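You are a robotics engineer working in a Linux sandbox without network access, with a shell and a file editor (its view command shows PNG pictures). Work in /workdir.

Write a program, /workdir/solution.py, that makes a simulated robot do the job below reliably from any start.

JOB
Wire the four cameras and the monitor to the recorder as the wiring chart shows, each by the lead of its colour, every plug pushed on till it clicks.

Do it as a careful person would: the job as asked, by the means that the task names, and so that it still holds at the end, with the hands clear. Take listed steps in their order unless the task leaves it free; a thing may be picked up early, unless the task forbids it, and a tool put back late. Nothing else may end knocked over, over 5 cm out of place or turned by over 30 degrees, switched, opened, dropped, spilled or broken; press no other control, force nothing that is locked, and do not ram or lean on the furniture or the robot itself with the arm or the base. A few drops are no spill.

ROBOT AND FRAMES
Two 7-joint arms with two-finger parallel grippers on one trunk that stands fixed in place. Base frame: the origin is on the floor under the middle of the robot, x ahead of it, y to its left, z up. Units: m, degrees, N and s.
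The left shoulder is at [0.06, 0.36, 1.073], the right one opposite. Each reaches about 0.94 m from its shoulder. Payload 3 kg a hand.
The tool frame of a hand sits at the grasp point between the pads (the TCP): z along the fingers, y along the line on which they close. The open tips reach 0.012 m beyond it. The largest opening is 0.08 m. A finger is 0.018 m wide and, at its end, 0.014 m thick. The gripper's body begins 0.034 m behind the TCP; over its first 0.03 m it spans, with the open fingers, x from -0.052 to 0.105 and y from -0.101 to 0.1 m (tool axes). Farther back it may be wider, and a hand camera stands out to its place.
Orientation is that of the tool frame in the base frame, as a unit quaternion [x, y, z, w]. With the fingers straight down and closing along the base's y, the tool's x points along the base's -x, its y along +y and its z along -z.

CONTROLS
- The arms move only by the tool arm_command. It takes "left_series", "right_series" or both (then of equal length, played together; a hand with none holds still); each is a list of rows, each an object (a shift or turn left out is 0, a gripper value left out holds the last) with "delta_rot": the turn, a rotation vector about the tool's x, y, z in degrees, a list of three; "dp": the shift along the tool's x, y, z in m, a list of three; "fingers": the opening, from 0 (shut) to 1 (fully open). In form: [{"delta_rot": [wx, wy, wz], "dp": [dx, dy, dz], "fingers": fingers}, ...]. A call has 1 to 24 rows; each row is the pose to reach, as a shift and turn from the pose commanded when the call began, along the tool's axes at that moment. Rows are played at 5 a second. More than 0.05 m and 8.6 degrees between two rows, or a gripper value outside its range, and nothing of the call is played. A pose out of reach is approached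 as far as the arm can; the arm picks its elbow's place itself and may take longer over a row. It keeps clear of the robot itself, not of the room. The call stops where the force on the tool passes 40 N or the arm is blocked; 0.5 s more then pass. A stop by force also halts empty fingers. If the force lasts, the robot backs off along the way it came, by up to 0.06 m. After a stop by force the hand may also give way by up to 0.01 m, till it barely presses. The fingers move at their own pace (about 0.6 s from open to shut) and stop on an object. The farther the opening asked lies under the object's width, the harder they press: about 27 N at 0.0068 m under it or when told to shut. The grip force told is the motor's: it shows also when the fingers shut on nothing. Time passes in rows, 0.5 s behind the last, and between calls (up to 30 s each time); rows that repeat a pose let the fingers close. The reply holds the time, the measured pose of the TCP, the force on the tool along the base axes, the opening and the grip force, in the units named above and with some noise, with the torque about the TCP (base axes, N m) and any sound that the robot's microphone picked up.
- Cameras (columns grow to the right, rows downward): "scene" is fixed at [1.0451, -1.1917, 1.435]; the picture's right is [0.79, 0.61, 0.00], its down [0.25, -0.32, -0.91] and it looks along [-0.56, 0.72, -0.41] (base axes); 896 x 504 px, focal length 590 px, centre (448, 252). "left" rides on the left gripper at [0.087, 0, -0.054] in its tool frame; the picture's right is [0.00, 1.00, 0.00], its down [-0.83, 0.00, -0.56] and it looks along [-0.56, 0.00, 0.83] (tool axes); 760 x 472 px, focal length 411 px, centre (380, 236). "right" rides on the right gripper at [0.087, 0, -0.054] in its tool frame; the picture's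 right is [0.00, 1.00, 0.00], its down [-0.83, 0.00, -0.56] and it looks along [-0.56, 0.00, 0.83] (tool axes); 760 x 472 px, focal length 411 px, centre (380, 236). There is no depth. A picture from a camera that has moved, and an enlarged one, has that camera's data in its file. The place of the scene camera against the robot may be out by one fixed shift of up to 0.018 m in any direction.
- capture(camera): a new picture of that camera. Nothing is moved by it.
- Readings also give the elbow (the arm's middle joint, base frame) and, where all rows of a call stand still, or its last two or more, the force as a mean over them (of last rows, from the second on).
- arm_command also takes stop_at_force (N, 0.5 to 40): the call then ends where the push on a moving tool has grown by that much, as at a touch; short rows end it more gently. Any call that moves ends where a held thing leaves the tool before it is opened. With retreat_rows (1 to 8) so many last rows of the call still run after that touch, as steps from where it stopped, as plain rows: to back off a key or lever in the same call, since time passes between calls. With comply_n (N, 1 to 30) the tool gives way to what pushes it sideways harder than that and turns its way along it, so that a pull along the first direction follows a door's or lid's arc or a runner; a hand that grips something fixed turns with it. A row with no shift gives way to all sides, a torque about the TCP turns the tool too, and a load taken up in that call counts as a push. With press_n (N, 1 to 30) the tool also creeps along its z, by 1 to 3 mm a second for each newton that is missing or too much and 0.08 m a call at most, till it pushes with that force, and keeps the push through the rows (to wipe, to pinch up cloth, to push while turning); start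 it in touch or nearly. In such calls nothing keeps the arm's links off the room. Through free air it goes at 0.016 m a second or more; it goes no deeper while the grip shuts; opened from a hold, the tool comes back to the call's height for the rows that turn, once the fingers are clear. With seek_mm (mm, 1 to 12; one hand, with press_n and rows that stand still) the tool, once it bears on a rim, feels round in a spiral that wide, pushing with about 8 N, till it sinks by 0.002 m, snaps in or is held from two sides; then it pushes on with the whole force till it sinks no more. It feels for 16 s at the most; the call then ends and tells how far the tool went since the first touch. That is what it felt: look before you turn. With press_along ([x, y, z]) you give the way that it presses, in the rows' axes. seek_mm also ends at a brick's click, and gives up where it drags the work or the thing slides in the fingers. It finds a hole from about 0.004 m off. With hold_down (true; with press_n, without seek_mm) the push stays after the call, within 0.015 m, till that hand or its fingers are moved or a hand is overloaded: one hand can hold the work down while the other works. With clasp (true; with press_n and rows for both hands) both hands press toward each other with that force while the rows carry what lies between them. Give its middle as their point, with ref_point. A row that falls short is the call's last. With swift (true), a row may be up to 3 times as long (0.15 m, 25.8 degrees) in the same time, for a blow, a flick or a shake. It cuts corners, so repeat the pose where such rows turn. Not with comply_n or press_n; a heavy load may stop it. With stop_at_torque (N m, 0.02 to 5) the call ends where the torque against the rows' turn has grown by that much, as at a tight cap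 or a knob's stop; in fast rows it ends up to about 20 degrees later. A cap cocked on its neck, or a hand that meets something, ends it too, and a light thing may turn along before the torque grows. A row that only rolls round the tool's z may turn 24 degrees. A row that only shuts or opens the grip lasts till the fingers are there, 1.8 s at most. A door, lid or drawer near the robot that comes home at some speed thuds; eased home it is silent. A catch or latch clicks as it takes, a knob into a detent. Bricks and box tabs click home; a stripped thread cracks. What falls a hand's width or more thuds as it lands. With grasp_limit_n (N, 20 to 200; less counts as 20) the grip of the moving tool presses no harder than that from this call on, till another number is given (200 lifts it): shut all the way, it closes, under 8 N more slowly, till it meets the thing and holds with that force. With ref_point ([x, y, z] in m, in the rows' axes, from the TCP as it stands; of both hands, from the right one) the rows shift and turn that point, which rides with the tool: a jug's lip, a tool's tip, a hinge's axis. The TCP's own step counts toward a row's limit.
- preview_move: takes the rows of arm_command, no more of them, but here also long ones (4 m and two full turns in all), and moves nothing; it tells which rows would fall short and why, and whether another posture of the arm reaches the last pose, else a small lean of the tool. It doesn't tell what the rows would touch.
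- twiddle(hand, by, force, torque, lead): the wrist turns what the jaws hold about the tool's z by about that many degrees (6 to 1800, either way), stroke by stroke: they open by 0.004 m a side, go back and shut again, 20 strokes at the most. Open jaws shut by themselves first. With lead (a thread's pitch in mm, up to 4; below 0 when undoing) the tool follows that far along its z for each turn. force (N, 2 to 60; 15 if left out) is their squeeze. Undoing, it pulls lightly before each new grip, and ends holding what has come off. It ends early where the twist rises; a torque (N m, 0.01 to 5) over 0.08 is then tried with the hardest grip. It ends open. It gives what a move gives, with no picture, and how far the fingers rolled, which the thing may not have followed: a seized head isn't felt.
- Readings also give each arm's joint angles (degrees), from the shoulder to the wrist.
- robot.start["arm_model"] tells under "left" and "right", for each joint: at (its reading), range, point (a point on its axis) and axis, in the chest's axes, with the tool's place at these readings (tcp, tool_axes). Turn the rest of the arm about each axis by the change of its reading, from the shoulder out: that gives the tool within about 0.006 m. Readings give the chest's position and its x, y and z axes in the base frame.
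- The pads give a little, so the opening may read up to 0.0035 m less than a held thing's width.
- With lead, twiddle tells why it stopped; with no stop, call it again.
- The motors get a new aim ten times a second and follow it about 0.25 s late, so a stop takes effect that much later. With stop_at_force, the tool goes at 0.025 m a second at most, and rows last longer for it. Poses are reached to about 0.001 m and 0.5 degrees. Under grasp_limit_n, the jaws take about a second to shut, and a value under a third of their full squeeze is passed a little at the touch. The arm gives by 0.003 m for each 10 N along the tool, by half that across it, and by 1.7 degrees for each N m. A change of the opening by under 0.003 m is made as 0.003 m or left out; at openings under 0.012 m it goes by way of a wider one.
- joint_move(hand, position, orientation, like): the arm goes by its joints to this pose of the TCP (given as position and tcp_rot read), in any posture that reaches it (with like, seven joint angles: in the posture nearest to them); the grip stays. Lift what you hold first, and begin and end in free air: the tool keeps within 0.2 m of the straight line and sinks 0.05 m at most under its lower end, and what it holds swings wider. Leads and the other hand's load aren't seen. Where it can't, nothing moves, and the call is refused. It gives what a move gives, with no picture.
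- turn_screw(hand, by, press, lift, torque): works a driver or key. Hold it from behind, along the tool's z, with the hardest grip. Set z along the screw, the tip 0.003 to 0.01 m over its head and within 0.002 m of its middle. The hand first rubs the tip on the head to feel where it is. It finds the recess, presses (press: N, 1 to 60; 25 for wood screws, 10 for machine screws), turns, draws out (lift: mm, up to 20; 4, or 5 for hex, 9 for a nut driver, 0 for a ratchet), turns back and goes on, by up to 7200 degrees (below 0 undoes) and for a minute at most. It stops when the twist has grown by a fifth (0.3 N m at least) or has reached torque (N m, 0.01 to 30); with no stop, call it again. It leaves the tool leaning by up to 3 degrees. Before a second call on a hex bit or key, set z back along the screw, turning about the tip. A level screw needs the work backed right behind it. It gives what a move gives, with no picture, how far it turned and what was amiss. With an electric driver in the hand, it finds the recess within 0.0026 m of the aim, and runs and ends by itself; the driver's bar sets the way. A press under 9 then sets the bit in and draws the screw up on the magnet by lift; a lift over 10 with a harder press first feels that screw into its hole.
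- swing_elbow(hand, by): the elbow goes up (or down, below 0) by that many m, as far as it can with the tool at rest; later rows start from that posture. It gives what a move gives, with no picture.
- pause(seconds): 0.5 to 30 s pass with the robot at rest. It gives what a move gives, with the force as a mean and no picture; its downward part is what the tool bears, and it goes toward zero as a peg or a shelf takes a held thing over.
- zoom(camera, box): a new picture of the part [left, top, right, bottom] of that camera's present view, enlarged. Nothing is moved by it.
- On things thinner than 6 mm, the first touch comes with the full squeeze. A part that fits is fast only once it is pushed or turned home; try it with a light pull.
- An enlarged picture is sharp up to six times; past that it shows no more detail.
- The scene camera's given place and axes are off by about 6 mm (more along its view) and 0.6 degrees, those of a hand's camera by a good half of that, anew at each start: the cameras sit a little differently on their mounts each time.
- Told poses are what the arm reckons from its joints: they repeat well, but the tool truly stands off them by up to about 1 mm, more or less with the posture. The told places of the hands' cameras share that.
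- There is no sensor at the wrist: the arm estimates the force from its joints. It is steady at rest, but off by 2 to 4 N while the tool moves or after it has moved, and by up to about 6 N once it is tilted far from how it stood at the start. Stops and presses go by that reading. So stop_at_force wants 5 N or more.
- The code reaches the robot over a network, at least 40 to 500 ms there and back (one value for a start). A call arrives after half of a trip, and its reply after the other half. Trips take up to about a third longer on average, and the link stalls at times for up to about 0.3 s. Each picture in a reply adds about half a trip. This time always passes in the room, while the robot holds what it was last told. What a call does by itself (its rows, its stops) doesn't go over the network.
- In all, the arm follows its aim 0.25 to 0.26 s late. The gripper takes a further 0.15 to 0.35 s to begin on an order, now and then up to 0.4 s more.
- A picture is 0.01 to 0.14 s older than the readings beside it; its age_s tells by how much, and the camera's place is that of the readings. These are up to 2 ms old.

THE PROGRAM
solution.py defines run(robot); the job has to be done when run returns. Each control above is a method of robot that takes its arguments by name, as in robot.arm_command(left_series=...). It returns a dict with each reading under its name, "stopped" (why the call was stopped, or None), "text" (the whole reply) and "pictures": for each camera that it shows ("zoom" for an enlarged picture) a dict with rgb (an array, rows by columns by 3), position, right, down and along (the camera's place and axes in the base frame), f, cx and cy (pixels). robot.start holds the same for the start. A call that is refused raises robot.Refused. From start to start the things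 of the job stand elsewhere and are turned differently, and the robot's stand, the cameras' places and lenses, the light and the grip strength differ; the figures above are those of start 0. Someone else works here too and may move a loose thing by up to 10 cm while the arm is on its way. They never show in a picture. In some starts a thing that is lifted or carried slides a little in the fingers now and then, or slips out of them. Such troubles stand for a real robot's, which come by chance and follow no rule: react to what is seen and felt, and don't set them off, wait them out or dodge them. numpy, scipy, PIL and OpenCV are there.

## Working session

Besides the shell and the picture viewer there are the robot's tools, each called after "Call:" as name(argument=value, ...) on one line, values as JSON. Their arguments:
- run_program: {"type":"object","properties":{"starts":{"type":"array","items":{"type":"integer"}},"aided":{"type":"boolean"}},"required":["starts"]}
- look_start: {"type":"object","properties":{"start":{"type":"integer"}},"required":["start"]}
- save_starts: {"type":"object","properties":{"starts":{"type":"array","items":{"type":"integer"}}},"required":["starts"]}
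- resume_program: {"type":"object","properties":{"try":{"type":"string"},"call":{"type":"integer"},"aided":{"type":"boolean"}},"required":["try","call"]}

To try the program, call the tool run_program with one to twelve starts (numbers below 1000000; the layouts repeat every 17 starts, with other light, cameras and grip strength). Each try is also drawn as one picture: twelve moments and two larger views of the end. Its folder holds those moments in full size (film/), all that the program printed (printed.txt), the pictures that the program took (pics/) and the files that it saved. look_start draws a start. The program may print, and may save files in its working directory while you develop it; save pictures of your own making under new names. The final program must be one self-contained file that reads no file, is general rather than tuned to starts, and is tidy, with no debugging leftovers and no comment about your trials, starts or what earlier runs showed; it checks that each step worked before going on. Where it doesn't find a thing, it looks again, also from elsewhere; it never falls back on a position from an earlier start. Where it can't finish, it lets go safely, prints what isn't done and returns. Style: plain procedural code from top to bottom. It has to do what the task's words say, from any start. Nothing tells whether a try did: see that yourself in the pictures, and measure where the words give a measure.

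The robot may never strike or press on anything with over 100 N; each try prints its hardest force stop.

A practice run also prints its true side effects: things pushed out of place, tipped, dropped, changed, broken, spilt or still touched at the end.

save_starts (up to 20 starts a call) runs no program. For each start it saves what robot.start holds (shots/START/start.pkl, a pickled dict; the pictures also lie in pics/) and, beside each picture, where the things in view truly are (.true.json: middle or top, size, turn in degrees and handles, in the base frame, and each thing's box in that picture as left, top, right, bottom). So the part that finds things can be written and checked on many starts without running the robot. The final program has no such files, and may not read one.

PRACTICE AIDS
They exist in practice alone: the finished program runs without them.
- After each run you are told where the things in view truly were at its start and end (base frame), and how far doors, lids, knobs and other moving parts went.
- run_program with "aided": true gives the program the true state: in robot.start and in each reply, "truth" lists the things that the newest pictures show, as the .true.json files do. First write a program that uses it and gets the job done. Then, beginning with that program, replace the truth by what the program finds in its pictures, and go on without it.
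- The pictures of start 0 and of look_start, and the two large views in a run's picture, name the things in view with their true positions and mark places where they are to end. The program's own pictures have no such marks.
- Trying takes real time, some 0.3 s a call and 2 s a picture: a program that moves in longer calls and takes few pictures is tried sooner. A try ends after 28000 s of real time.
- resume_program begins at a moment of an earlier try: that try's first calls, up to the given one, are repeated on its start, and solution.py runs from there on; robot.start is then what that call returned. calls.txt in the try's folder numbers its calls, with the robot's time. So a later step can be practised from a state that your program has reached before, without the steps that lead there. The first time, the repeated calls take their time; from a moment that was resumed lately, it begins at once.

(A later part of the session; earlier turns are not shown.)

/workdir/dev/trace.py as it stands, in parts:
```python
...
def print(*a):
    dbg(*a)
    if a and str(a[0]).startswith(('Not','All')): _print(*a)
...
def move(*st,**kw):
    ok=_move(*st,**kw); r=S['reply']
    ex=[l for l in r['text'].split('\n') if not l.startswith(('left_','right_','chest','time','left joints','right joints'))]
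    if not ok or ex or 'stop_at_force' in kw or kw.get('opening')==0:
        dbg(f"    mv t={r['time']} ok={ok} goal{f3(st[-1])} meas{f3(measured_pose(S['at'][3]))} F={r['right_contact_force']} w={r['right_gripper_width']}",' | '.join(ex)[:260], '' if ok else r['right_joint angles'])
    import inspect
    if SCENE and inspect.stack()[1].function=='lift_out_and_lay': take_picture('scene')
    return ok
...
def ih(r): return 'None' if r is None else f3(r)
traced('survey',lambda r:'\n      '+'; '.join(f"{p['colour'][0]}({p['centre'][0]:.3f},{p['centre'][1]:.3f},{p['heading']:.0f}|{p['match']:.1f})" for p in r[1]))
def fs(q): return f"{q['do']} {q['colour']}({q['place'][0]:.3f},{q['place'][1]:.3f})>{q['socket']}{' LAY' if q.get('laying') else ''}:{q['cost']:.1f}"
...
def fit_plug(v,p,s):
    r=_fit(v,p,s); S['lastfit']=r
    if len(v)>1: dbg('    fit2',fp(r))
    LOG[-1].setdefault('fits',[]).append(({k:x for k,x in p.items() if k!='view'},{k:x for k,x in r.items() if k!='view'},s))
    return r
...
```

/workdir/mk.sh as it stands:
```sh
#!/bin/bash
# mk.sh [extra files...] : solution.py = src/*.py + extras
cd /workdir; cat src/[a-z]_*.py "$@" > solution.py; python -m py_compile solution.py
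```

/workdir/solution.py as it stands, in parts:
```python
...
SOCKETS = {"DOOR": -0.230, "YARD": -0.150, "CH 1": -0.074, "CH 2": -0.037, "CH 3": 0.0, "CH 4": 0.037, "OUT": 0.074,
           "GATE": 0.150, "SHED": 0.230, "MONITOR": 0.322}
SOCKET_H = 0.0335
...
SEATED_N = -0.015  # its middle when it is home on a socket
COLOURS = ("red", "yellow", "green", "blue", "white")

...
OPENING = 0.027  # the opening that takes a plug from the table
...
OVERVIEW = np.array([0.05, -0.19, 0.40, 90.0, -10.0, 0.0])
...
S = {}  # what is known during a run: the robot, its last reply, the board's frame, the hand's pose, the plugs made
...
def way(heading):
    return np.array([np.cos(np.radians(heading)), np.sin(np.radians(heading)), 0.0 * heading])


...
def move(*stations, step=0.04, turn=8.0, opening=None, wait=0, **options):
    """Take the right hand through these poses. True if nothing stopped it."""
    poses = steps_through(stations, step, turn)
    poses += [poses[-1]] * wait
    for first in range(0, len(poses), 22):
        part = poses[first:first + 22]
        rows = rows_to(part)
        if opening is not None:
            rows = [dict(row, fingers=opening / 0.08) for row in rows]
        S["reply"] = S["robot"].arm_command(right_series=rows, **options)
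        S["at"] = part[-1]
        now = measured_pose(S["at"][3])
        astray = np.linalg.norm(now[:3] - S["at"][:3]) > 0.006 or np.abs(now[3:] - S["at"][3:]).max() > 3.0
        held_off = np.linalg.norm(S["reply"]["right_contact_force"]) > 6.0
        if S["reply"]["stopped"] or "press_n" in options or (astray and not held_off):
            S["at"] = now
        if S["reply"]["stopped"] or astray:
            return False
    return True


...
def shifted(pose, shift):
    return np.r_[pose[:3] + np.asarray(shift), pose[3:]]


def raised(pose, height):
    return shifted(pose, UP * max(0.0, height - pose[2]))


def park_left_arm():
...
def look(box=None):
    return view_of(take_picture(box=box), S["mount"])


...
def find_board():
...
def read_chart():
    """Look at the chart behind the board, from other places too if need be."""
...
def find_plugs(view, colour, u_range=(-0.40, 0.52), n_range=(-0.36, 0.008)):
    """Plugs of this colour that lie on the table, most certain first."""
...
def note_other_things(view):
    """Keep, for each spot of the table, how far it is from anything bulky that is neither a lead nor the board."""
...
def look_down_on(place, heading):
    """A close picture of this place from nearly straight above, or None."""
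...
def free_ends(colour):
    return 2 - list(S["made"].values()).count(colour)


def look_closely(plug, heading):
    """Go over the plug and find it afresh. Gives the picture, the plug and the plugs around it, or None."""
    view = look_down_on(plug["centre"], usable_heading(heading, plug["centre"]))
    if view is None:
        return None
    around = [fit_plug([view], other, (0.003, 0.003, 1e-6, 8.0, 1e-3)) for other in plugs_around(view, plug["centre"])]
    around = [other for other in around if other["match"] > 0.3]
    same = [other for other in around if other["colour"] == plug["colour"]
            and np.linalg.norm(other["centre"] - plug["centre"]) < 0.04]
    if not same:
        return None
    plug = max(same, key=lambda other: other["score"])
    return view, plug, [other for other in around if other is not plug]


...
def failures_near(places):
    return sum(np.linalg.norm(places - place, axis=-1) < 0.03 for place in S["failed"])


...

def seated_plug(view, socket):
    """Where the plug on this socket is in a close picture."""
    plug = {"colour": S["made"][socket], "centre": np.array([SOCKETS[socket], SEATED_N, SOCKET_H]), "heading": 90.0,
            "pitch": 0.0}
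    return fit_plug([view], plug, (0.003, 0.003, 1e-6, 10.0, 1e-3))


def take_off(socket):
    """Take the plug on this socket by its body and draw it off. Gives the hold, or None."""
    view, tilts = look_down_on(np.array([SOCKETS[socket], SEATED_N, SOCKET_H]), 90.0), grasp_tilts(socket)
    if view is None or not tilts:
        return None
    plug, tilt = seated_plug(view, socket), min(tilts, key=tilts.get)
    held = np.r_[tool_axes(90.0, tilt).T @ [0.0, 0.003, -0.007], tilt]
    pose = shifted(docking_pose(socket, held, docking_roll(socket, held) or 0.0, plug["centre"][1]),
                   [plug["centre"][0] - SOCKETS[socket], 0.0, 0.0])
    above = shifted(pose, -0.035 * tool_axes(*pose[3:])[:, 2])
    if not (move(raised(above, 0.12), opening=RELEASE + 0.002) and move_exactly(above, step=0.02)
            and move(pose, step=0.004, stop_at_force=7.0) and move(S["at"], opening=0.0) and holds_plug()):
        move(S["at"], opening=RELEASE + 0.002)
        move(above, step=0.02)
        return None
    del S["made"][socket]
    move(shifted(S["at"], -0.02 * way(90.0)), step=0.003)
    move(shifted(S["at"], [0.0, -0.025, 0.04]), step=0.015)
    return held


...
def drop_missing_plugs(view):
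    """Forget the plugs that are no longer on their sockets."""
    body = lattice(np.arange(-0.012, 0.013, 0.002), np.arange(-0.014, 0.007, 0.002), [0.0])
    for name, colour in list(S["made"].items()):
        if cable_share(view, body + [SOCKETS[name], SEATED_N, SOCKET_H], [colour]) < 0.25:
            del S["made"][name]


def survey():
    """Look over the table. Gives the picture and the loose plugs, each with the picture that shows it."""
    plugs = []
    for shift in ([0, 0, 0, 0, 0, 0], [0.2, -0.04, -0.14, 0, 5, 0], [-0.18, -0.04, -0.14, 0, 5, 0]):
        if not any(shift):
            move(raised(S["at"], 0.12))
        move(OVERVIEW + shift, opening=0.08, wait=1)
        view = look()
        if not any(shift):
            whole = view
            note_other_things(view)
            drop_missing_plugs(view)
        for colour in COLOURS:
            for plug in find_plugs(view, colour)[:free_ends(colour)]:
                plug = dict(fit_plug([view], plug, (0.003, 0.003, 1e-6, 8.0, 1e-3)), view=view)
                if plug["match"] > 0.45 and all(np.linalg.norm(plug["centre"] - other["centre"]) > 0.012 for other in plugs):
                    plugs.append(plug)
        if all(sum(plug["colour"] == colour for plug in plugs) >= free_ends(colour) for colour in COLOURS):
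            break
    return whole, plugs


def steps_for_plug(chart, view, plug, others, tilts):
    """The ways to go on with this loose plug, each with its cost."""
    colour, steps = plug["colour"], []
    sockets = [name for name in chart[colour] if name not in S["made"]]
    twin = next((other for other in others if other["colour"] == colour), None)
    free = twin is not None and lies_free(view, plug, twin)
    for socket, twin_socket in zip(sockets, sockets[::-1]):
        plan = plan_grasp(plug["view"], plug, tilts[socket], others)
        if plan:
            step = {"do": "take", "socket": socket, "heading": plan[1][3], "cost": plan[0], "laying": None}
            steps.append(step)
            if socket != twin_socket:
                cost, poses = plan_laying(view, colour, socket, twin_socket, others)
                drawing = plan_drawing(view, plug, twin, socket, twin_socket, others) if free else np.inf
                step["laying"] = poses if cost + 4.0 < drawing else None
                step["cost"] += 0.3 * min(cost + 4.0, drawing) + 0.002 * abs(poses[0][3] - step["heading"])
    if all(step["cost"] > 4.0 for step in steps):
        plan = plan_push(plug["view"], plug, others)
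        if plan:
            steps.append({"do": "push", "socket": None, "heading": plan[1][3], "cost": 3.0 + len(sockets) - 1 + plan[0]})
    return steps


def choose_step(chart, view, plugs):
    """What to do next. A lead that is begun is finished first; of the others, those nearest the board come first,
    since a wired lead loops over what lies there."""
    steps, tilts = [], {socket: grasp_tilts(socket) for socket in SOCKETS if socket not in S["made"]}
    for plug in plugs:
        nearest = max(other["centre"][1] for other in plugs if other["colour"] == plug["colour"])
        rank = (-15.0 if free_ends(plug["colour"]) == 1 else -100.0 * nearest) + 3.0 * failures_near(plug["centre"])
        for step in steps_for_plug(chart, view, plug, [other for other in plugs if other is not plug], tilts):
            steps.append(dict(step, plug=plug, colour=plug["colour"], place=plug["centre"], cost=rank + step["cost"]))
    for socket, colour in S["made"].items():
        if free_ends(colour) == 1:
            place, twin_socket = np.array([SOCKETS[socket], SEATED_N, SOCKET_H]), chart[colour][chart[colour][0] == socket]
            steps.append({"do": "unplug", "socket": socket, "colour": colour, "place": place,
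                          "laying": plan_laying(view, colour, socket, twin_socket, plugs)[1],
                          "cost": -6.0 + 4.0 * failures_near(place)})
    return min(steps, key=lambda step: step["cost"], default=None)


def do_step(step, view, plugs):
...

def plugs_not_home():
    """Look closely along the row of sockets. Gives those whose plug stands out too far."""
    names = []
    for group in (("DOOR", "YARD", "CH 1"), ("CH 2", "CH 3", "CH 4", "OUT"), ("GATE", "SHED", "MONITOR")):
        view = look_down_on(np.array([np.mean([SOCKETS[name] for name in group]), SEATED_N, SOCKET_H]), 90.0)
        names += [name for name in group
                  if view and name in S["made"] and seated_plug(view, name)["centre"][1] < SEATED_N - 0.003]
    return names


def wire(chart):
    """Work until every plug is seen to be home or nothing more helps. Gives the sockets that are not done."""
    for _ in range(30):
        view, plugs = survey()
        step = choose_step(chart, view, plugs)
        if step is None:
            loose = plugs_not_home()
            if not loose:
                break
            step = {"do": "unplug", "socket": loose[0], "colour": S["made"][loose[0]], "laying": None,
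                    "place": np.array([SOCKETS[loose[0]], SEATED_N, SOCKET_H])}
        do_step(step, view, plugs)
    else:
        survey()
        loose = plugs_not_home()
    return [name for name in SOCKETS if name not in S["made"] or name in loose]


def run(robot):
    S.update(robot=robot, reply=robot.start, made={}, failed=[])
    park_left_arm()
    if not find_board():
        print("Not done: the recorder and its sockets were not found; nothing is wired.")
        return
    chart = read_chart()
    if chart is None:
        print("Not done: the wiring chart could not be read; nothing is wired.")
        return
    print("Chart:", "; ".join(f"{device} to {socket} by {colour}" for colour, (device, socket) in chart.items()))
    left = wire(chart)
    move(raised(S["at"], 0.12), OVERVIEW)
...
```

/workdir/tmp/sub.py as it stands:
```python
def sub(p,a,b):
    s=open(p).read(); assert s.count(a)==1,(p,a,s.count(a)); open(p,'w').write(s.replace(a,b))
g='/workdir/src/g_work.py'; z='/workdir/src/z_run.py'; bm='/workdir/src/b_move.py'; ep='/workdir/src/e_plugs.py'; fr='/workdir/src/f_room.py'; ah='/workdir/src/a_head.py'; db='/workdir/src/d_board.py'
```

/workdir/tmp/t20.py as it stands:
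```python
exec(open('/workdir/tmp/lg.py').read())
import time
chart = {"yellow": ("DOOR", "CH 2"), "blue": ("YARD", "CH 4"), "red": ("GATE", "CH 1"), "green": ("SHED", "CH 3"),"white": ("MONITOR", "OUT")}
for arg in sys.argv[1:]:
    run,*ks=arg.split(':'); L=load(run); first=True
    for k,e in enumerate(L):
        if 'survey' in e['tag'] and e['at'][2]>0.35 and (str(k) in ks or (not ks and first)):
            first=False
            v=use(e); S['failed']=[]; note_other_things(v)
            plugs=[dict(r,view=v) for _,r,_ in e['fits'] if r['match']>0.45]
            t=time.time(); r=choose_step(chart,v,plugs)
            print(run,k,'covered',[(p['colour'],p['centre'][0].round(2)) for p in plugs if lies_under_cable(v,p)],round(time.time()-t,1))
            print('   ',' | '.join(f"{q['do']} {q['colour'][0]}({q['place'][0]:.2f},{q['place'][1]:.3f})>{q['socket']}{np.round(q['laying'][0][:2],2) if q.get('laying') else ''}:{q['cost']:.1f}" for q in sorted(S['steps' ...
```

View /workdir/tmp/a.png

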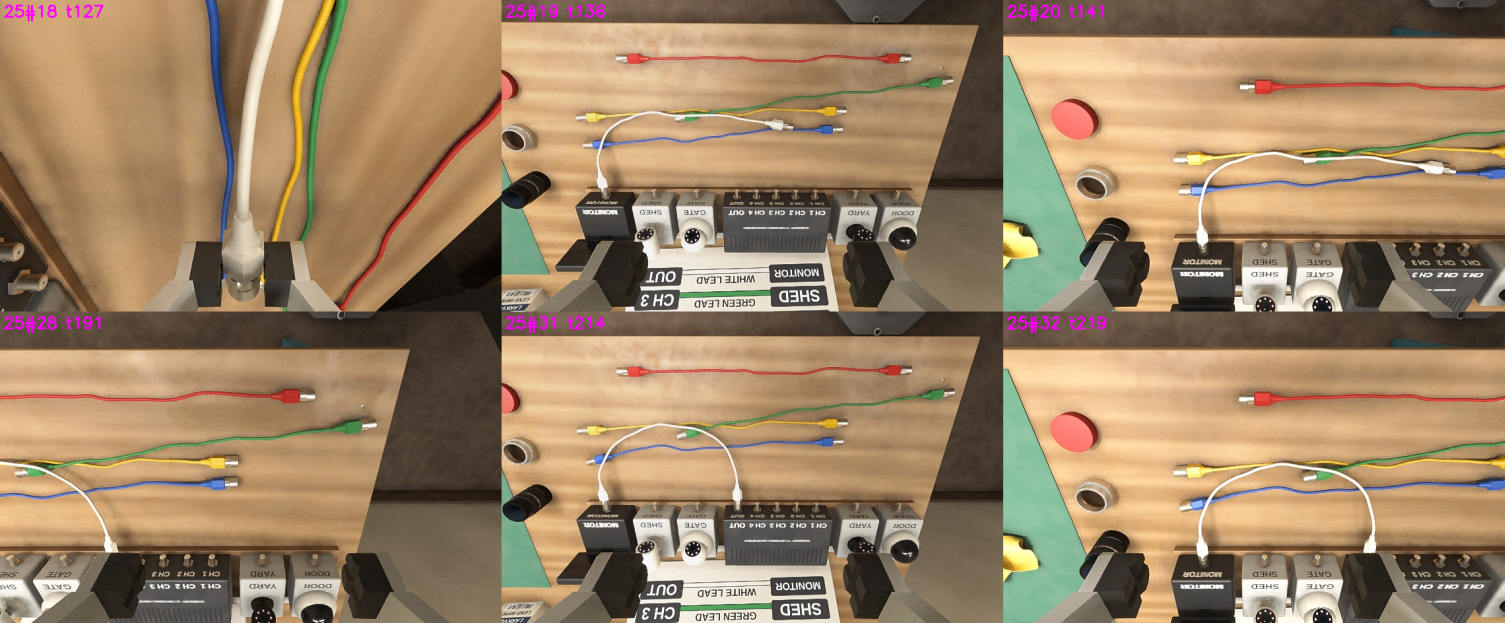

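```bash
cd /workdir && python - <<'E'
exec(open('tmp/sub.py').read())
sub(bm,'''        S["at"] = part[-1]
''','''        S["pops"] += S["reply"]["text"].count("pop")
        S["at"] = part[-1]
''')
sub(g,'''    del S["made"][socket]
    move(shifted(S["at"], -0.02 * way(90.0)), step=0.003)
''','''    move(shifted(S["at"], -0.02 * way(90.0)), step=0.003)
    note_unplugged(socket)
''')
sub(g,'''def take_off(socket):''','''def note_unplugged(socket):
    """This socket is free again, which accounts for one pop that was heard."""
    del S["made"][socket]
    S["pops"] = max(S["pops"] - 1, 0)


def take_off(socket):''')
sub(z,'''            del S["made"][name]
''','''            note_unplugged(name)
''')
s=open(z).read(); a=s.index("def survey"); b=s.index("def steps_for_plug")
s=s[:a]+'''def survey(aside):
    """Look over the table from this far aside. Gives the picture and the loose plugs, each with a picture of it."""
    move(raised(S["at"], 0.12))
    views, plugs = [], []
    for shift in ([0, 0, 0, 0, 0, 0], [0.2, -0.04, -0.14, 0, 5, 0], [-0.18, -0.04, -0.14, 0, 5, 0]):
        move(shifted(OVERVIEW + shift, aside * np.array([-1.0, -1.0, 0.0])), opening=0.08, wait=1)
        views.append(look())
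        if len(views) == 1:
            note_other_things(views[0])
            drop_missing_plugs(views[0])
        for colour in COLOURS:
            for plug in find_plugs(views[-1], colour)[:free_ends(colour)]:
                plug = dict(fit_plug(views[-1:], plug, LYING), view=views[-1])
                is_new = all(np.linalg.norm(plug["centre"] - other["centre"]) > 0.012 for other in plugs)
                if plug["match"] > 0.45 and is_new:
                    plugs.append(plug)
        if all(sum(plug["colour"] == colour for plug in plugs) >= free_ends(colour) for colour in COLOURS):
            break
    return views[0], plugs


'''+s[b:]
a=s.index("def plugs_not_home")
s=s[:a]+'''def plugs_not_home():
    """Look closely along the row of sockets. Gives those whose plug stands out too far or may have popped."""
    out = {}
    for group in (("DOOR", "YARD", "CH 1"), ("CH 2", "CH 3", "CH 4", "OUT"), ("GATE", "SHED", "MONITOR")):
        view = look_down_on(np.mean([seat_of(name) for name in group], 0), 90.0)
        out.update({name: SEATED_N - seated_plug(view, name)["centre"][1] for name in group if view and name in S["made"]})
    return [name for k, name in enumerate(sorted(out, key=out.get, reverse=True)) if out[name] > 0.003 or k < S["pops"]]


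def wire(chart):
    """Work until every plug is seen to be home or nothing more helps. Gives the sockets whose plugs are in doubt."""
    aside = 0.0
    for steps_left in range(40, -1, -1):
        view, plugs = survey(aside)
        step = choose_step(chart, view, plugs) if steps_left else None
        if step is None and steps_left and len(S["made"]) < len(SOCKETS) and aside < 0.05:
            aside += 0.03
            continue
        if step is None:
            loose = plugs_not_home()
            if not loose or not steps_left:
                return loose
            step = {"do": "unplug", "socket": loose[0], "colour": S["made"][loose[0]], "place": seat_of(loose[0]),
                    "laying": None}
        do_step(step, view, plugs)
        aside = 0.0


def do_job():
    park_left_arm()
    if not find_board():
        return "Not done: the recorder and its sockets were not found; nothing is wired."
    chart = read_chart()
    if chart is None:
        return "Not done: the wiring chart could not be read; nothing is wired."
    print("Chart:", "; ".join(f"{device} to {socket} by {colour}" for colour, (device, socket) in chart.items()))
    loose = wire(chart)
    move(raised(S["at"], 0.12), OVERVIEW)
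    left = [name for name in SOCKETS if name not in S["made"] or name in loose]
    return "Not done: no plug is home on " + ", ".join(left) + "." if left else "All ten plugs are home."


def run(robot):
    S.update(robot=robot, reply=robot.start, made={}, failed=[], pops=0)
    try:
        print(do_job())
    except robot.Refused as refusal:
        robot.arm_command(right_series=[{"fingers": OPENING / 0.08}])
        robot.arm_command(right_series=[{"dp": [0.0, 0.0, -0.025 * k]} for k in (1, 2, 3)])
        print(f"Not done: a move was refused ({refusal}); no plug is on", ", ".join(set(SOCKETS) - set(S["made"])))
'''
s=s.replace('''            place, twin_socket = np.array([SOCKETS[socket], SEATED_N, SOCKET_H]), chart[colour][chart[colour][0] == socket]
            steps.append({"do": "unplug", "socket": socket, "colour": colour, "place": place,
''','''            twin_socket = next(name for name in chart[colour] if name != socket)
            steps.append({"do": "unplug", "socket": socket, "colour": colour, "place": seat_of(socket),
''').replace('4.0 * failures_near(place)})','4.0 * failures_near(seat_of(socket))})').replace("body + [SOCKETS[name], SEATED_N, SOCKET_H]","body + seat_of(name)")
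open(z,'w').write(s)
sub(g,'''    plug = {"colour": S["made"][socket], "centre": np.array([SOCKETS[socket], SEATED_N, SOCKET_H]), "heading": 90.0,
            "pitch": 0.0}
    return fit_plug([view], plug, (0.003, 0.003, 1e-6, 10.0, 1e-3))
''','''    return fit_plug([view], {"colour": S["made"][socket], "centre": seat_of(socket), "heading": 90.0, "pitch": 0.0}, LYING)
''')
sub(g,'''def seated_plug(view, socket):''','''def seat_of(socket):
    return np.array([SOCKETS[socket], SEATED_N, SOCKET_H])


def seated_plug(view, socket):''')
sub(g,"look_down_on(np.array([SOCKETS[socket], SEATED_N, SOCKET_H]), 90.0), grasp","look_down_on(seat_of(socket), 90.0), grasp")
sub(g,"fit_plug([view], other, (0.003, 0.003, 1e-6, 8.0, 1e-3))","fit_plug([view], other, LYING)")
sub(ah,'''COLOURS = (''','''LYING = (0.003, 0.003, 1e-6, 8.0, 1e-3)  # how far a fit may move a level plug whose height is known
COLOURS = (''')
E
sed -i "s/traced('survey',lambda r:/traced('survey',lambda r,*a:/" dev/trace.py; ./mk.sh dev/log.py dev/trace.py && python -m pyflakes solution.py 2>&1 | head -5; python tmp/t20.py 014_start25:26 | cut -c1-200
```

```text
python3.13: No module named pyflakes
014_start25 26 covered [] 2.0
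    take b(0.33,-0.081)>YARD[ 0.17 -0.11]:13.5 | take y(0.33,-0.134)>DOOR[ 0.09 -0.17]:15.7 | push b(-0.09,-0.113)>None:15.8 | take b(-0.09,-0.113)>YARD[ 0.17 -0.11]:16.5 | take b(0.33,-0.081)>CH 4[-0
```

Call:
run_program(starts=[29,30,31,32,33,54], aided=true)

```text
start 29: the program ran to its end; ended at 589 s after 258 calls; force stops 0; side effects: none; picture: runs/015_start29/film.png
truly, at the start (base frame, m): yellow patch lead middle [0.63, -0.107, 0.743]; yellow patch plug middle [0.475, 0.035, 0.748], turned 35.0 degrees; yellow patch plug middle [0.785, -0.249, 0.748], turned 36.0 degrees; blue patch lead middle [0.577, 0.084, 0.743]; blue patch plug middle [0.407, 0.208, 0.748], turned 40.0 degrees; blue patch plug middle [0.746, -0.041, 0.748], turned 41.0 degrees; red patch lead middle [0.524, -0.12, 0.743]; red patch plug middle [0.373, 0.025, 0.748], turned 36.0 degrees; red patch plug middle [0.675, -0.266, 0.748], turned 36.0 degrees; green patch lead middle [0.544, 0.018, 0.743]; green patch plug middle [0.393, 0.164, 0.748], turned 38.0 degrees; green patch plug middle [0.696, -0.127, 0.748], turned 38.0 degrees; white patch lead middle [0.465, -0.01, 0.743]; white patch plug middle [0.318, 0.139, 0.748], turned 36.0 degrees; white patch plug middle [0.613, -0.16, 0.748], turned 36.0 degrees; wiring chart middle [0.926, 0.238, 0.873], turned -45.0 degrees
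truly, at the end (base frame, m): yellow patch lead middle [0.471, 0.115, 0.755]; yellow patch plug middle [0.612, 0.12, 0.775], turned -164.0 degrees; yellow patch plug middle [0.475, 0.256, 0.774], turned 50.0 degrees; blue patch lead middle [0.524, 0.061, 0.754]; blue patch plug middle [0.532, 0.199, 0.774], turned -52.0 degrees; blue patch plug middle [0.664, 0.067, 0.774], turned 169.0 degrees; red patch lead middle [0.595, -0.003, 0.762]; red patch plug middle [0.585, 0.146, 0.775], turned -60.0 degrees; red patch plug middle [0.744, -0.013, 0.775], turned 128.0 degrees; green patch lead middle [0.65, -0.057, 0.753]; green patch plug middle [0.638, 0.093, 0.773], turned 68.0 degrees; green patch plug middle [0.8, -0.069, 0.772], turned 157.0 degrees; white patch lead middle [0.713, -0.115, 0.756]; white patch plug middle [0.69, 0.041, 0.774], turned -91.0 degrees; white patch plug middle [0.866, -0.134, 0.773], turned 142.0 degrees
All ten plugs are home.

start 30: the program ran to its end; ended at 681 s after 318 calls; force stops 0; side effects: none; picture: runs/015_start30/film.png
truly, at the start (base frame, m): yellow patch lead middle [0.637, -0.127, 0.743]; yellow patch plug middle [0.484, 0.016, 0.748], turned 35.0 degrees; yellow patch plug middle [0.79, -0.271, 0.748], turned 36.0 degrees; blue patch lead middle [0.751, -0.074, 0.743]; blue patch plug middle [0.584, 0.052, 0.748], turned 22.0 degrees; blue patch plug middle [0.919, -0.2, 0.748], turned 30.0 degrees; red patch lead middle [0.528, -0.133, 0.743]; red patch plug middle [0.376, 0.012, 0.748], turned 37.0 degrees; red patch plug middle [0.68, -0.278, 0.748], turned 37.0 degrees; green patch lead middle [0.61, -0.039, 0.743]; green patch plug middle [0.488, 0.13, 0.748], turned 23.0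 degrees; green patch plug middle [0.753, -0.189, 0.748], turned 18.0 degrees; white patch lead middle [0.62, -0.034, 0.744]; white patch plug middle [0.451, 0.088, 0.748], turned 36.0 degrees; white patch plug middle [0.8, -0.142, 0.748], turned 51.0 degrees; wiring chart middle [0.882, 0.226, 0.873], turned -44.0 degrees
truly, at the end (base frame, m): yellow patch lead middle [0.506, 0.079, 0.754]; yellow patch plug middle [0.647, 0.084, 0.773], turned 132.0 degrees; yellow patch plug middle [0.511, 0.221, 0.773], turned 138.0 degrees; blue patch lead middle [0.561, 0.024, 0.755]; blue patch plug middle [0.567, 0.164, 0.774], turned -73.0 degrees; blue patch plug middle [0.7, 0.032, 0.774], turned 176.0 degrees; red patch lead middle [0.631, -0.04, 0.76]; red patch plug middle [0.621, 0.11, 0.774], turned 108.0 degrees; red patch plug middle [0.779, -0.048, 0.774], turned 45.0 degrees; green patch lead middle [0.686, -0.093, 0.754]; green patch plug middle [0.673, 0.058, 0.773], turned -38.0 degrees; green patch plug middle [0.836, -0.105, 0.773], turned 140.0 degrees; white patch lead middle [0.75, -0.15, 0.754]; white patch plug middle [0.901, -0.169, 0.776], turned 154.0 degrees; white patch plug middle [0.726, 0.005, 0.772], turned 137.0 degrees
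All ten plugs are home.

start 31: the program ran to its end; ended at 596 s after 274 calls; force stops 0; side effects: none; picture: runs/015_start31/film.png
truly, at the start (base frame, m): yellow patch lead middle [0.598, -0.018, 0.743]; yellow patch plug middle [0.453, 0.133, 0.748], turned 31.0 degrees; yellow patch plug middle [0.743, -0.17, 0.748], turned 32.0 degrees; blue patch lead middle [0.61, 0.15, 0.743]; blue patch plug middle [0.77, 0.014, 0.748], turned 7.0 degrees; red patch lead middle [0.557, -0.072, 0.743]; red patch plug middle [0.405, 0.072, 0.748], turned 36.0 degrees; red patch plug middle [0.708, -0.218, 0.748], turned 36.0 degrees; green patch lead middle [0.674, 0.069, 0.744]; green patch plug middle [0.559, 0.243, 0.748], turned -17.0 degrees; green patch plug middle [0.803, -0.096, 0.748], turned 7.0 degrees; white patch lead middle [0.482, 0.019, 0.743]; white patch plug middle [0.318, 0.151, 0.748], turned 42.0 degrees; white patch plug middle [0.645, -0.113, 0.748], turned 43.0 degrees; wiring chart middle [0.918, 0.305, 0.873], turned -49.0 degrees; red cap middle [0.847, -0.291, 0.747], turned 135.0 degrees
truly, at the end (base frame, m): yellow patch lead middle [0.474, 0.183, 0.754]; yellow patch plug middle [0.612, 0.19, 0.775], turned 155.0 degrees; yellow patch plug middle [0.475, 0.327, 0.773], turned -55.0 degrees; blue patch lead middle [0.524, 0.132, 0.755]; blue patch plug middle [0.532, 0.27, 0.774], turned 119.0 degrees; blue patch plug middle [0.664, 0.138, 0.774], turned -44.0 degrees; red patch lead middle [0.594, 0.068, 0.761]; red patch plug middle [0.586, 0.216, 0.774], turned 135.0 degrees; red patch plug middle [0.744, 0.058, 0.773], turned -51.0 degrees; green patch lead middle [0.654, 0.013, 0.754]; green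 patch plug middle [0.638, 0.164, 0.774], turned 137.0 degrees; green patch plug middle [0.8, 0.001, 0.775], turned 131.0 degrees; white patch lead middle [0.715, -0.045, 0.755]; white patch plug middle [0.691, 0.111, 0.774], turned -44.0 degrees; white patch plug middle [0.866, -0.064, 0.774], turned 127.0 degrees
All ten plugs are home.

start 32: the program ran to its end; ended at 515 s after 252 calls; force stops 0; side effects: none; picture: runs/015_start32/film.png
truly, at the start (base frame, m): yellow patch lead middle [0.638, -0.123, 0.743]; yellow patch plug middle [0.486, 0.023, 0.748], turned 35.0 degrees; yellow patch plug middle [0.789, -0.269, 0.748], turned 35.0 degrees; blue patch lead middle [0.711, -0.088, 0.743]; blue patch plug middle [0.619, 0.096, 0.748], turned -2.0 degrees; blue patch plug middle [0.845, -0.248, 0.748], turned 28.0 degrees; red patch lead middle [0.551, -0.163, 0.743]; red patch plug middle [0.401, -0.016, 0.748], turned 37.0 degrees; red patch plug middle [0.7, -0.31, 0.748], turned 37.0 degrees; green patch lead middle [0.593, -0.005, 0.743]; green patch plug middle [0.462, 0.159, 0.748], turned 29.0 degrees; green patch plug middle [0.73, -0.164, 0.748], turned 35.0 degrees; white patch lead middle [0.512, -0.058, 0.743]; white patch plug middle [0.357, 0.084, 0.748], turned 41.0 degrees; white patch plug middle [0.667, -0.199, 0.748], turned 41.0 degrees; wiring chart middle [0.917, 0.232, 0.873], turned -47.0 degrees
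truly, at the end (base frame, m): yellow patch lead middle [0.506, 0.079, 0.754]; yellow patch plug middle [0.647, 0.084, 0.775], turned 138.0 degrees; yellow patch plug middle [0.511, 0.221, 0.772], turned -121.0 degrees; blue patch lead middle [0.56, 0.024, 0.757]; blue patch plug middle [0.699, 0.032, 0.774], turned 136.0 degrees; blue patch plug middle [0.567, 0.164, 0.775], turned 44.0 degrees; red patch lead middle [0.629, -0.039, 0.761]; red patch plug middle [0.621, 0.11, 0.774], turned -166.0 degrees; red patch plug middle [0.779, -0.048, 0.773], turned -62.0 degrees; green patch lead middle [0.688, -0.094, 0.756]; green patch plug middle [0.673, 0.058, 0.775], turned -47.0 degrees; green patch plug middle [0.836, -0.105, 0.774], turned 144.0 degrees; white patch lead middle [0.748, -0.15, 0.755]; white patch plug middle [0.726, 0.006, 0.773], turned 18.0 degrees; white patch plug middle [0.901, -0.17, 0.774], turned 143.0 degrees
All ten plugs are home.

start 33: the program ran to its end; ended at 512 s after 247 calls; force stops 0; side effects: none; picture: runs/015_start33/film.png
truly, at the start (base frame, m): yellow patch lead middle [0.623, -0.132, 0.743]; yellow patch plug middle [0.484, 0.026, 0.748], turned 28.0 degrees; yellow patch plug middle [0.761, -0.29, 0.748], turned 29.0 degrees; blue patch lead middle [0.725, -0.06, 0.743]; blue patch plug middle [0.566, 0.077, 0.748], turned 36.0 degrees; blue patch plug middle [0.884, -0.197, 0.748], turned 37.0 degrees; red patch lead middle [0.546, -0.146, 0.743]; red patch plug middle [0.397, 0.002, 0.748], turned 35.0 degrees; red patch plug middle [0.695, -0.295, 0.748], turned 35.0 degrees; green patch lead middle [0.681, -0.117, 0.743]; green patch plug middle [0.536, 0.036, 0.748], turned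 35.0 degrees; green patch plug middle [0.826, -0.269, 0.748], turned 35.0 degrees; white patch lead middle [0.549, -0.066, 0.743]; white patch plug middle [0.411, 0.093, 0.748], turned 32.0 degrees; white patch plug middle [0.687, -0.224, 0.748], turned 33.0 degrees; wiring chart middle [0.907, 0.215, 0.873], turned -41.0 degrees
truly, at the end (base frame, m): yellow patch lead middle [0.508, 0.078, 0.756]; yellow patch plug middle [0.646, 0.084, 0.776], turned 143.0 degrees; yellow patch plug middle [0.511, 0.221, 0.773], turned -55.0 degrees; blue patch lead middle [0.56, 0.025, 0.754]; blue patch plug middle [0.567, 0.164, 0.773], turned 128.0 degrees; blue patch plug middle [0.699, 0.032, 0.773], turned -67.0 degrees; red patch lead middle [0.629, -0.037, 0.762]; red patch plug middle [0.621, 0.11, 0.774], turned -13.0 degrees; red patch plug middle [0.78, -0.048, 0.774], turned -51.0 degrees; green patch lead middle [0.685, -0.09, 0.754]; green patch plug middle [0.673, 0.058, 0.774], turned 138.0 degrees; green patch plug middle [0.836, -0.105, 0.772], turned 153.0 degrees; white patch lead middle [0.751, -0.151, 0.755]; white patch plug middle [0.726, 0.005, 0.774], turned -45.0 degrees; white patch plug middle [0.901, -0.17, 0.774], turned 130.0 degrees
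All ten plugs are home.

start 54: the program ran to its end; ended at 581 s after 281 calls; force stops 0; side effects: none; picture: runs/015_start54/film.png
truly, at the start (base frame, m): yellow patch lead middle [0.718, -0.133, 0.745]; yellow patch plug middle [0.577, -0.094, 0.751], turned 135.0 degrees; yellow patch plug middle [0.819, -0.307, 0.748], turned -151.0 degrees; blue patch lead middle [0.68, 0.016, 0.743]; blue patch plug middle [0.548, 0.179, 0.748], turned 62.0 degrees; blue patch plug middle [0.813, -0.147, 0.748], turned 59.0 degrees; red patch lead middle [0.608, -0.102, 0.744]; red patch plug middle [0.424, 0.0, 0.748], turned -101.0 degrees; red patch plug middle [0.791, -0.204, 0.748], turned 6.0 degrees; green patch lead middle [0.578, 0.013, 0.744]; green patch plug middle [0.408, 0.132, 0.748], turned 67.0 degrees; green patch plug middle [0.766, -0.066, 0.748], turned -78.0 degrees; white patch lead middle [0.485, -0.034, 0.743]; white patch plug middle [0.341, 0.119, 0.748], turned 34.0 degrees; white patch plug middle [0.629, -0.186, 0.748], turned 38.0 degrees; red cap middle [0.847, -0.362, 0.747], turned 135.0 degrees
truly, at the end (base frame, m): yellow patch lead middle [0.48, 0.111, 0.765]; yellow patch plug middle [0.612, 0.12, 0.774], turned 134.0 degrees; yellow patch plug middle [0.475, 0.256, 0.774], turned -44.0 degrees; blue patch lead middle [0.525, 0.062, 0.753]; blue patch plug middle [0.532, 0.2, 0.774], turned 97.0 degrees; blue patch plug middle [0.664, 0.067, 0.775], turned -2.0 degrees; red patch lead middle [0.597, -0.003, 0.756]; red patch plug middle [0.586, 0.146, 0.774], turned -163.0 degrees; red patch plug middle [0.744, -0.013, 0.774], turned -12.0 degrees; green patch lead middle [0.651, -0.056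, 0.753]; green patch plug middle [0.801, -0.069, 0.774], turned 149.0 degrees; green patch plug middle [0.638, 0.093, 0.773], turned -142.0 degrees; white patch lead middle [0.713, -0.116, 0.757]; white patch plug middle [0.691, 0.041, 0.774], turned -138.0 degrees; white patch plug middle [0.866, -0.134, 0.774], turned 138.0 degrees
All ten plugs are home.
```

```bash
cd /workdir && python tmp/sm.py 015; cp -r src tmp/src_015; ./mk.sh; awk 'length>120{print FILENAME": "FNR": "length}' src/*.py
```

```text
## 015_start29 layout 12
   [10]b(-0.24,-0.10)>YARD [17]b(0.15,-0.04)>CH 4 [24]g(0.20,-0.13)>SHEDL [31]g(-0.11,-0.12)>CH 3 [38]y(0.34,-0.15)>DOORL [43]y(0.10,-0.14)>CH 2 (c7.5 t0) [48]w(0.16,-0.21)>MONITOR [53]w(0.01,-0.22)>OUT [58]r(-0.14,-0.25)>CH 1 [63]r(0.24,-0.24)>GATE All ten plugs are home.
   seated n -0.0158..-0.0138 skew 2 minmatch 0.64
## 015_start30 layout 13
   [10]b(-0.06,-0.08)>YARDL (c5.3 t42) !heard thud@60 !mv@60:the held thing left the tool; the comman(d162) !lift_out_and_lay-FAIL [14]w(-0.18,-0.15)>MONITORL !mv@111:astray(d8) !lift_out_and_lay-FAIL !mv@117:touch(d2) [18]b(-0.08,-0.12)>YARD (c7.5 t0) [25]b(0.19,-0.07)>CH 4 [30]g(0.23,-0.13)>SHEDL [35]unplug g(0.23,-0.01)>SHEDL !heard pop@286 [38]g(-0.10,-0.14)>CH 3 [45]w(0.35,-0.10)>MONITORL [50]w(-0.02,-0.11)>OUT [55]y(0.32,-0.17)>DOORL [60]y(0.09,-0.17)>CH 2 [65]r(0.24,-0.25)>GATE [70]r(-0.15,-0.25)>CH 1 All ten plugs are home.
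   seated n -0.0154..-0.0140 skew 2 minmatch 0.61
## 015_start31 layout 14
   [10]g(0.30,-0.08)>SHEDL [15]g(-0.08,-0.09)>CH 3 [20]push b(-0.22,-0.07) [22]b(-0.21,-0.11)>YARDL [27]b(0.16,-0.14)>CH 4 [32]y(0.31,-0.18)>DOORL [37]y(0.11,-0.13)>CH 2 !mv@355:the held thing left the tool; the comman(d1) !GRASP-FAIL(c5.7 t0) [40]y(0.10,-0.13)>CH 2 [45]w(0.20,-0.20)>MONITORL [50]w(-0.03,-0.13)>OUT [55]r(-0.10,-0.24)>CH 1 [60]r(0.24,-0.23)>GATE All ten plugs are home.
   seated n -0.0150..-0.0139 skew 2 minmatch 0.67
## 015_start32 layout 15
   [10]b(0.34,-0.11)>YARDL [15]b(0.14,-0.11)>CH 4 [20]g(0.19,-0.13)>SHEDL [25]g(-0.08,-0.07)>CH 3 !mv@228:seek(d15) [31]y(0.31,-0.16)>DOORL [36]y(0.10,-0.09)>CH 2 [41]w(0.18,-0.20)>MONITOR [46]w(0.00,-0.22)>OUT [51]r(-0.14,-0.26)>CH 1 [56]r(0.23,-0.25)>GATE All ten plugs are home.
   seated n -0.0154..-0.0135 skew 2 minmatch 0.74
## 015_start33 layout 16
   [10]b(-0.09,-0.08)>YARD [15]b(0.18,-0.10)>CH 4 [20]g(0.34,-0.14)>SHEDL [25]g(-0.08,-0.10)>CH 3 [30]y(0.31,-0.20)>DOORL [35]y(0.11,-0.07)>CH 2 [40]w(0.21,-0.20)>MONITORL [45]w(-0.03,-0.13)>OUT [50]r(-0.15,-0.25)>CH 1 [55]r(0.23,-0.25)>GATE All ten plugs are home.
   seated n -0.0167..-0.0140 skew 3 minmatch 0.66
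## 015_start54 layout 3
   [10]g(-0.19,-0.15)>SHEDL [15]g(-0.10,-0.12)>CH 3 [20]push b(-0.13,-0.02) [22]b(-0.13,-0.10)>YARDL [27]push b(0.17,-0.12) !mv@244:touch(d3) [29]b(0.17,-0.10)>CH 4 [34]r(0.31,-0.11)>GATEL [39]r(-0.17,-0.19)>CH 1 [44]y(0.22,-0.13)>DOORL [49]y(0.04,-0.13)>CH 2 (c4.9 t-18) [54]w(0.19,-0.22)>MONITOR [59]w(0.01,-0.22)>OUT All ten plugs are home.
   seated n -0.0147..-0.0136 skew 2 minmatch 0.59
src/d_board.py: 4: 123
src/e_plugs.py: 86: 121
src/e_plugs.py: 207: 124
src/f_room.py: 1: 126
src/f_room.py: 65: 123
src/f_room.py: 108: 121
src/g_work.py: 1: 122
src/g_work.py: 41: 122
src/g_work.py: 98: 122
src/g_work.py: 175: 121
src/g_work.py: 213: 128
src/g_work.py: 216: 122
src/g_work.py: 225: 123
src/g_work.py: 245: 123
src/g_work.py: 377: 123
src/z_run.py: 52: 121
src/z_run.py: 95: 123
```

```bash
cd /workdir && wc -l src/*.py solution.py && cat src/a_head.py src/b_move.py
```

```text
    48 src/a_head.py
   116 src/b_move.py
    51 src/c_see.py
   125 src/d_board.py
    84 src/e_chart.py
   219 src/e_plugs.py
   117 src/f_room.py
   422 src/g_work.py
   139 src/z_run.py
  1321 solution.py
  2642 total
"""Wire four cameras and a monitor to a recorder as the wiring chart shows.

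The right arm does the work. Places are given in the frame of the board that carries the devices: u along the row of
sockets, n the way a plug is pushed on, h up from the table, with the origin under the tip of the middle socket.
A pose of the hand is (u, n, h, heading, tilt, roll): heading is the way its camera faces, counted from u toward n,
tilt swings the fingers that way and roll swings them to the left of it.
"""
from itertools import permutations

import cv2
import numpy as np
from scipy import ndimage
from scipy.optimize import least_squares, minimize
from scipy.spatial.transform import Rotation

# The board and its devices (m).
SOCKETS = {"DOOR": -0.230, "YARD": -0.150, "CH 1": -0.074, "CH 2": -0.037, "CH 3": 0.0, "CH 4": 0.037, "OUT": 0.074,
           "GATE": 0.150, "SHED": 0.230, "MONITOR": 0.322}
SOCKET_H = 0.0335
BOX_TOP = 0.067
TABLE_Z = 0.74
LABELS = ((-0.6, 0.0), (1.0, 1.48))  # the two labels of a row of the chart, in lengths of the stripe between them

# A plug: the radius of its coloured part along its axis from its middle; the metal sleeve ends 0.025 ahead.
PROFILE = [(-0.034, 0.0021), (-0.026, 0.0021), (-0.026, 0.003), (-0.017, 0.0045), (-0.012, 0.0072), (-0.0105, 0.008),
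           (0.007, 0.008)]
PLUG_H = 0.008  # its axis above the table when it lies there
SEATED_N = -0.015  # its middle when it is home on a socket
LYING = (0.003, 0.003, 1e-6, 8.0, 1e-3)  # how far a fit may move a level plug whose height is known
COLOURS = ("red", "yellow", "green", "blue", "white")

AREA = ((-0.42, 0.56), (-0.38, 0.06))  # where loose things are looked for, in u and n
SHOULDER = np.array([0.06, -0.36, 1.073])
CAMERA = np.array([0.087, 0.0, -0.054])  # in the tool's frame
OPENING = 0.027  # the opening that takes a plug from the table
RELEASE = 0.023  # the opening that lets a plug go between its neighbours
LEAD = 0.405  # from the hand to the far tip of a lead that hangs from it
HANGS_BEHIND = 0.055  # how far behind the hand it hangs
LEASH = 0.37  # how far behind the hand a lead's other plug is drawn over the table
HANGING_H = 0.445  # with the hand this high it swings clear of what lies on the table
OVERVIEW = np.array([0.05, -0.19, 0.40, 90.0, -10.0, 0.0])

FINGERS_DOWN = np.diag([-1.0, 1.0, -1.0])
UP = np.array([0.0, 0.0, 1.0])

S = {}  # what is known during a run: the robot, its last reply, the board's frame, the hand's pose, the plugs made


# ---------------------------------------------------------------------------------------------------------- moving

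def tool_axes(heading, tilt=0.0, roll=0.0):
    """The tool's axes as columns; arrays of angles give a stack of them."""
    angles = np.stack(np.broadcast_arrays(heading, roll, np.negative(tilt)), -1)
    return Rotation.from_euler("ZXY", angles, degrees=True).as_matrix() @ FINGERS_DOWN


def way(heading):
    return np.array([np.cos(np.radians(heading)), np.sin(np.radians(heading)), 0.0 * heading])


def wrap(angle):
    return (angle + 180.0) % 360.0 - 180.0


def set_frame(origin, yaw):
    """Take this as the board's frame and restate the hand's pose in it."""
    near = S["at"][3] + S["yaw"] - yaw if "at" in S else -yaw
    S["origin"], S["yaw"] = np.array(origin, float), yaw
    S["axes"] = Rotation.from_euler("z", yaw, degrees=True).as_matrix()
    S["at"] = measured_pose(near)


def measured_pose(near_heading):
    position = S["axes"].T @ (np.array(S["reply"]["right_position"]) - S["origin"])
    axes = S["axes"].T @ Rotation.from_quat(S["reply"]["right_tcp_rot"]).as_matrix()
    heading, roll, pitch = Rotation.from_matrix(axes @ FINGERS_DOWN).as_euler("ZXY", degrees=True)
    return np.r_[position, near_heading + wrap(heading - near_heading), -pitch, roll]


def rows_to(poses):
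    axes = tool_axes(*S["at"][3:])
    return [{"dp": (axes.T @ (pose[:3] - S["at"][:3])).tolist(),
             "delta_rot": Rotation.from_matrix(axes.T @ tool_axes(*pose[3:])).as_rotvec(degrees=True).tolist()}
            for pose in poses]


def steps_through(stations, step, turn):
    poses, last = [], S["at"]
    for station in stations:
        change = np.asarray(station, float) - last
        angle = np.hypot(abs(change[3]) + 0.5 * abs(change[4]), np.hypot(change[4], change[5]))
        count = int(max(1, np.ceil(np.linalg.norm(change[:3]) / step), np.ceil(angle / turn)))
        poses += [last + change * k / count for k in range(1, count + 1)]
        last = last + change
    return poses


def move(*stations, step=0.04, turn=8.0, opening=None, wait=0, **options):
    """Take the right hand through these poses. True if nothing stopped it."""
    poses = steps_through(stations, step, turn)
    poses += [poses[-1]] * wait
    for first in range(0, len(poses), 22):
        part = poses[first:first + 22]
        rows = rows_to(part)
        if opening is not None:
            rows = [dict(row, fingers=opening / 0.08) for row in rows]
        S["reply"] = S["robot"].arm_command(right_series=rows, **options)
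        S["pops"] += S["reply"]["text"].count("pop")
        S["at"] = part[-1]
        now = measured_pose(S["at"][3])
        astray = np.linalg.norm(now[:3] - S["at"][:3]) > 0.006 or np.abs(now[3:] - S["at"][3:]).max() > 3.0
        held_off = np.linalg.norm(S["reply"]["right_contact_force"]) > 6.0
        if S["reply"]["stopped"] or "press_n" in options or (astray and not held_off):
            S["at"] = now
        if S["reply"]["stopped"] or astray:
            return False
    return True


def move_exactly(*stations, **options):
    """As move, and what the hand then still misses of the last pose is made up."""
    if not move(*stations, wait=1, **options):
        return False
    now = measured_pose(S["at"][3])
    goal, S["at"] = S["at"], now
    if np.linalg.norm(now[:3] - goal[:3]) > 0.0005 or np.abs(now[3:] - goal[3:]).max() > 0.5:
        return move(goal, wait=1)
    return True


def along_glide(start, goal, shares):
    """The hand's poses at these shares of the way on which a hanging lead goes straight."""
    first, last = [shifted(pose, -HANGS_BEHIND * way(pose[3])) for pose in (start, goal)]
    return np.array([shifted(pose, HANGS_BEHIND * way(pose[3])) for pose in first + shares[:, None] * (last - first)])


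def glide(goal):
    """Carry a hanging lead to this pose. The speed changes over one period of its swing, so it comes to rest."""
    start = S["at"]
    length = np.linalg.norm(goal[:3] - start[:3] - HANGS_BEHIND * (way(goal[3]) - way(start[3])))
    rows = max(length / 0.025, abs(goal[3] - start[3]) / 7.0, 1.0)
    parts = int(np.ceil(rows / 17))
    shares = np.cumsum(np.convolve(np.ones(int(np.ceil(rows / parts))), np.ones(6)))
    return all(move(*along_glide(start, goal, (part + shares / shares[-1]) / parts)) for part in range(parts))


def shifted(pose, shift):
    return np.r_[pose[:3] + np.asarray(shift), pose[3:]]


def raised(pose, height):
    return shifted(pose, UP * max(0.0, height - pose[2]))


def park_left_arm():
    start = S["reply"]
    axes = Rotation.from_quat(start["left_tcp_rot"]).as_matrix()
    shift = axes.T @ (np.array([0.25, 0.62, 1.15]) - start["left_position"])
    turn = Rotation.from_matrix(axes.T @ tool_axes(60.0)).as_rotvec(degrees=True)
    count = int(min(24, max(np.linalg.norm(shift) / 0.045, np.linalg.norm(turn) / 8.0) + 1))
    S["reply"] = S["robot"].arm_command(left_series=[
        {"dp": (shift * k / count).tolist(), "delta_rot": (turn * k / count).tolist()} for k in range(1, count + 1)])
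```

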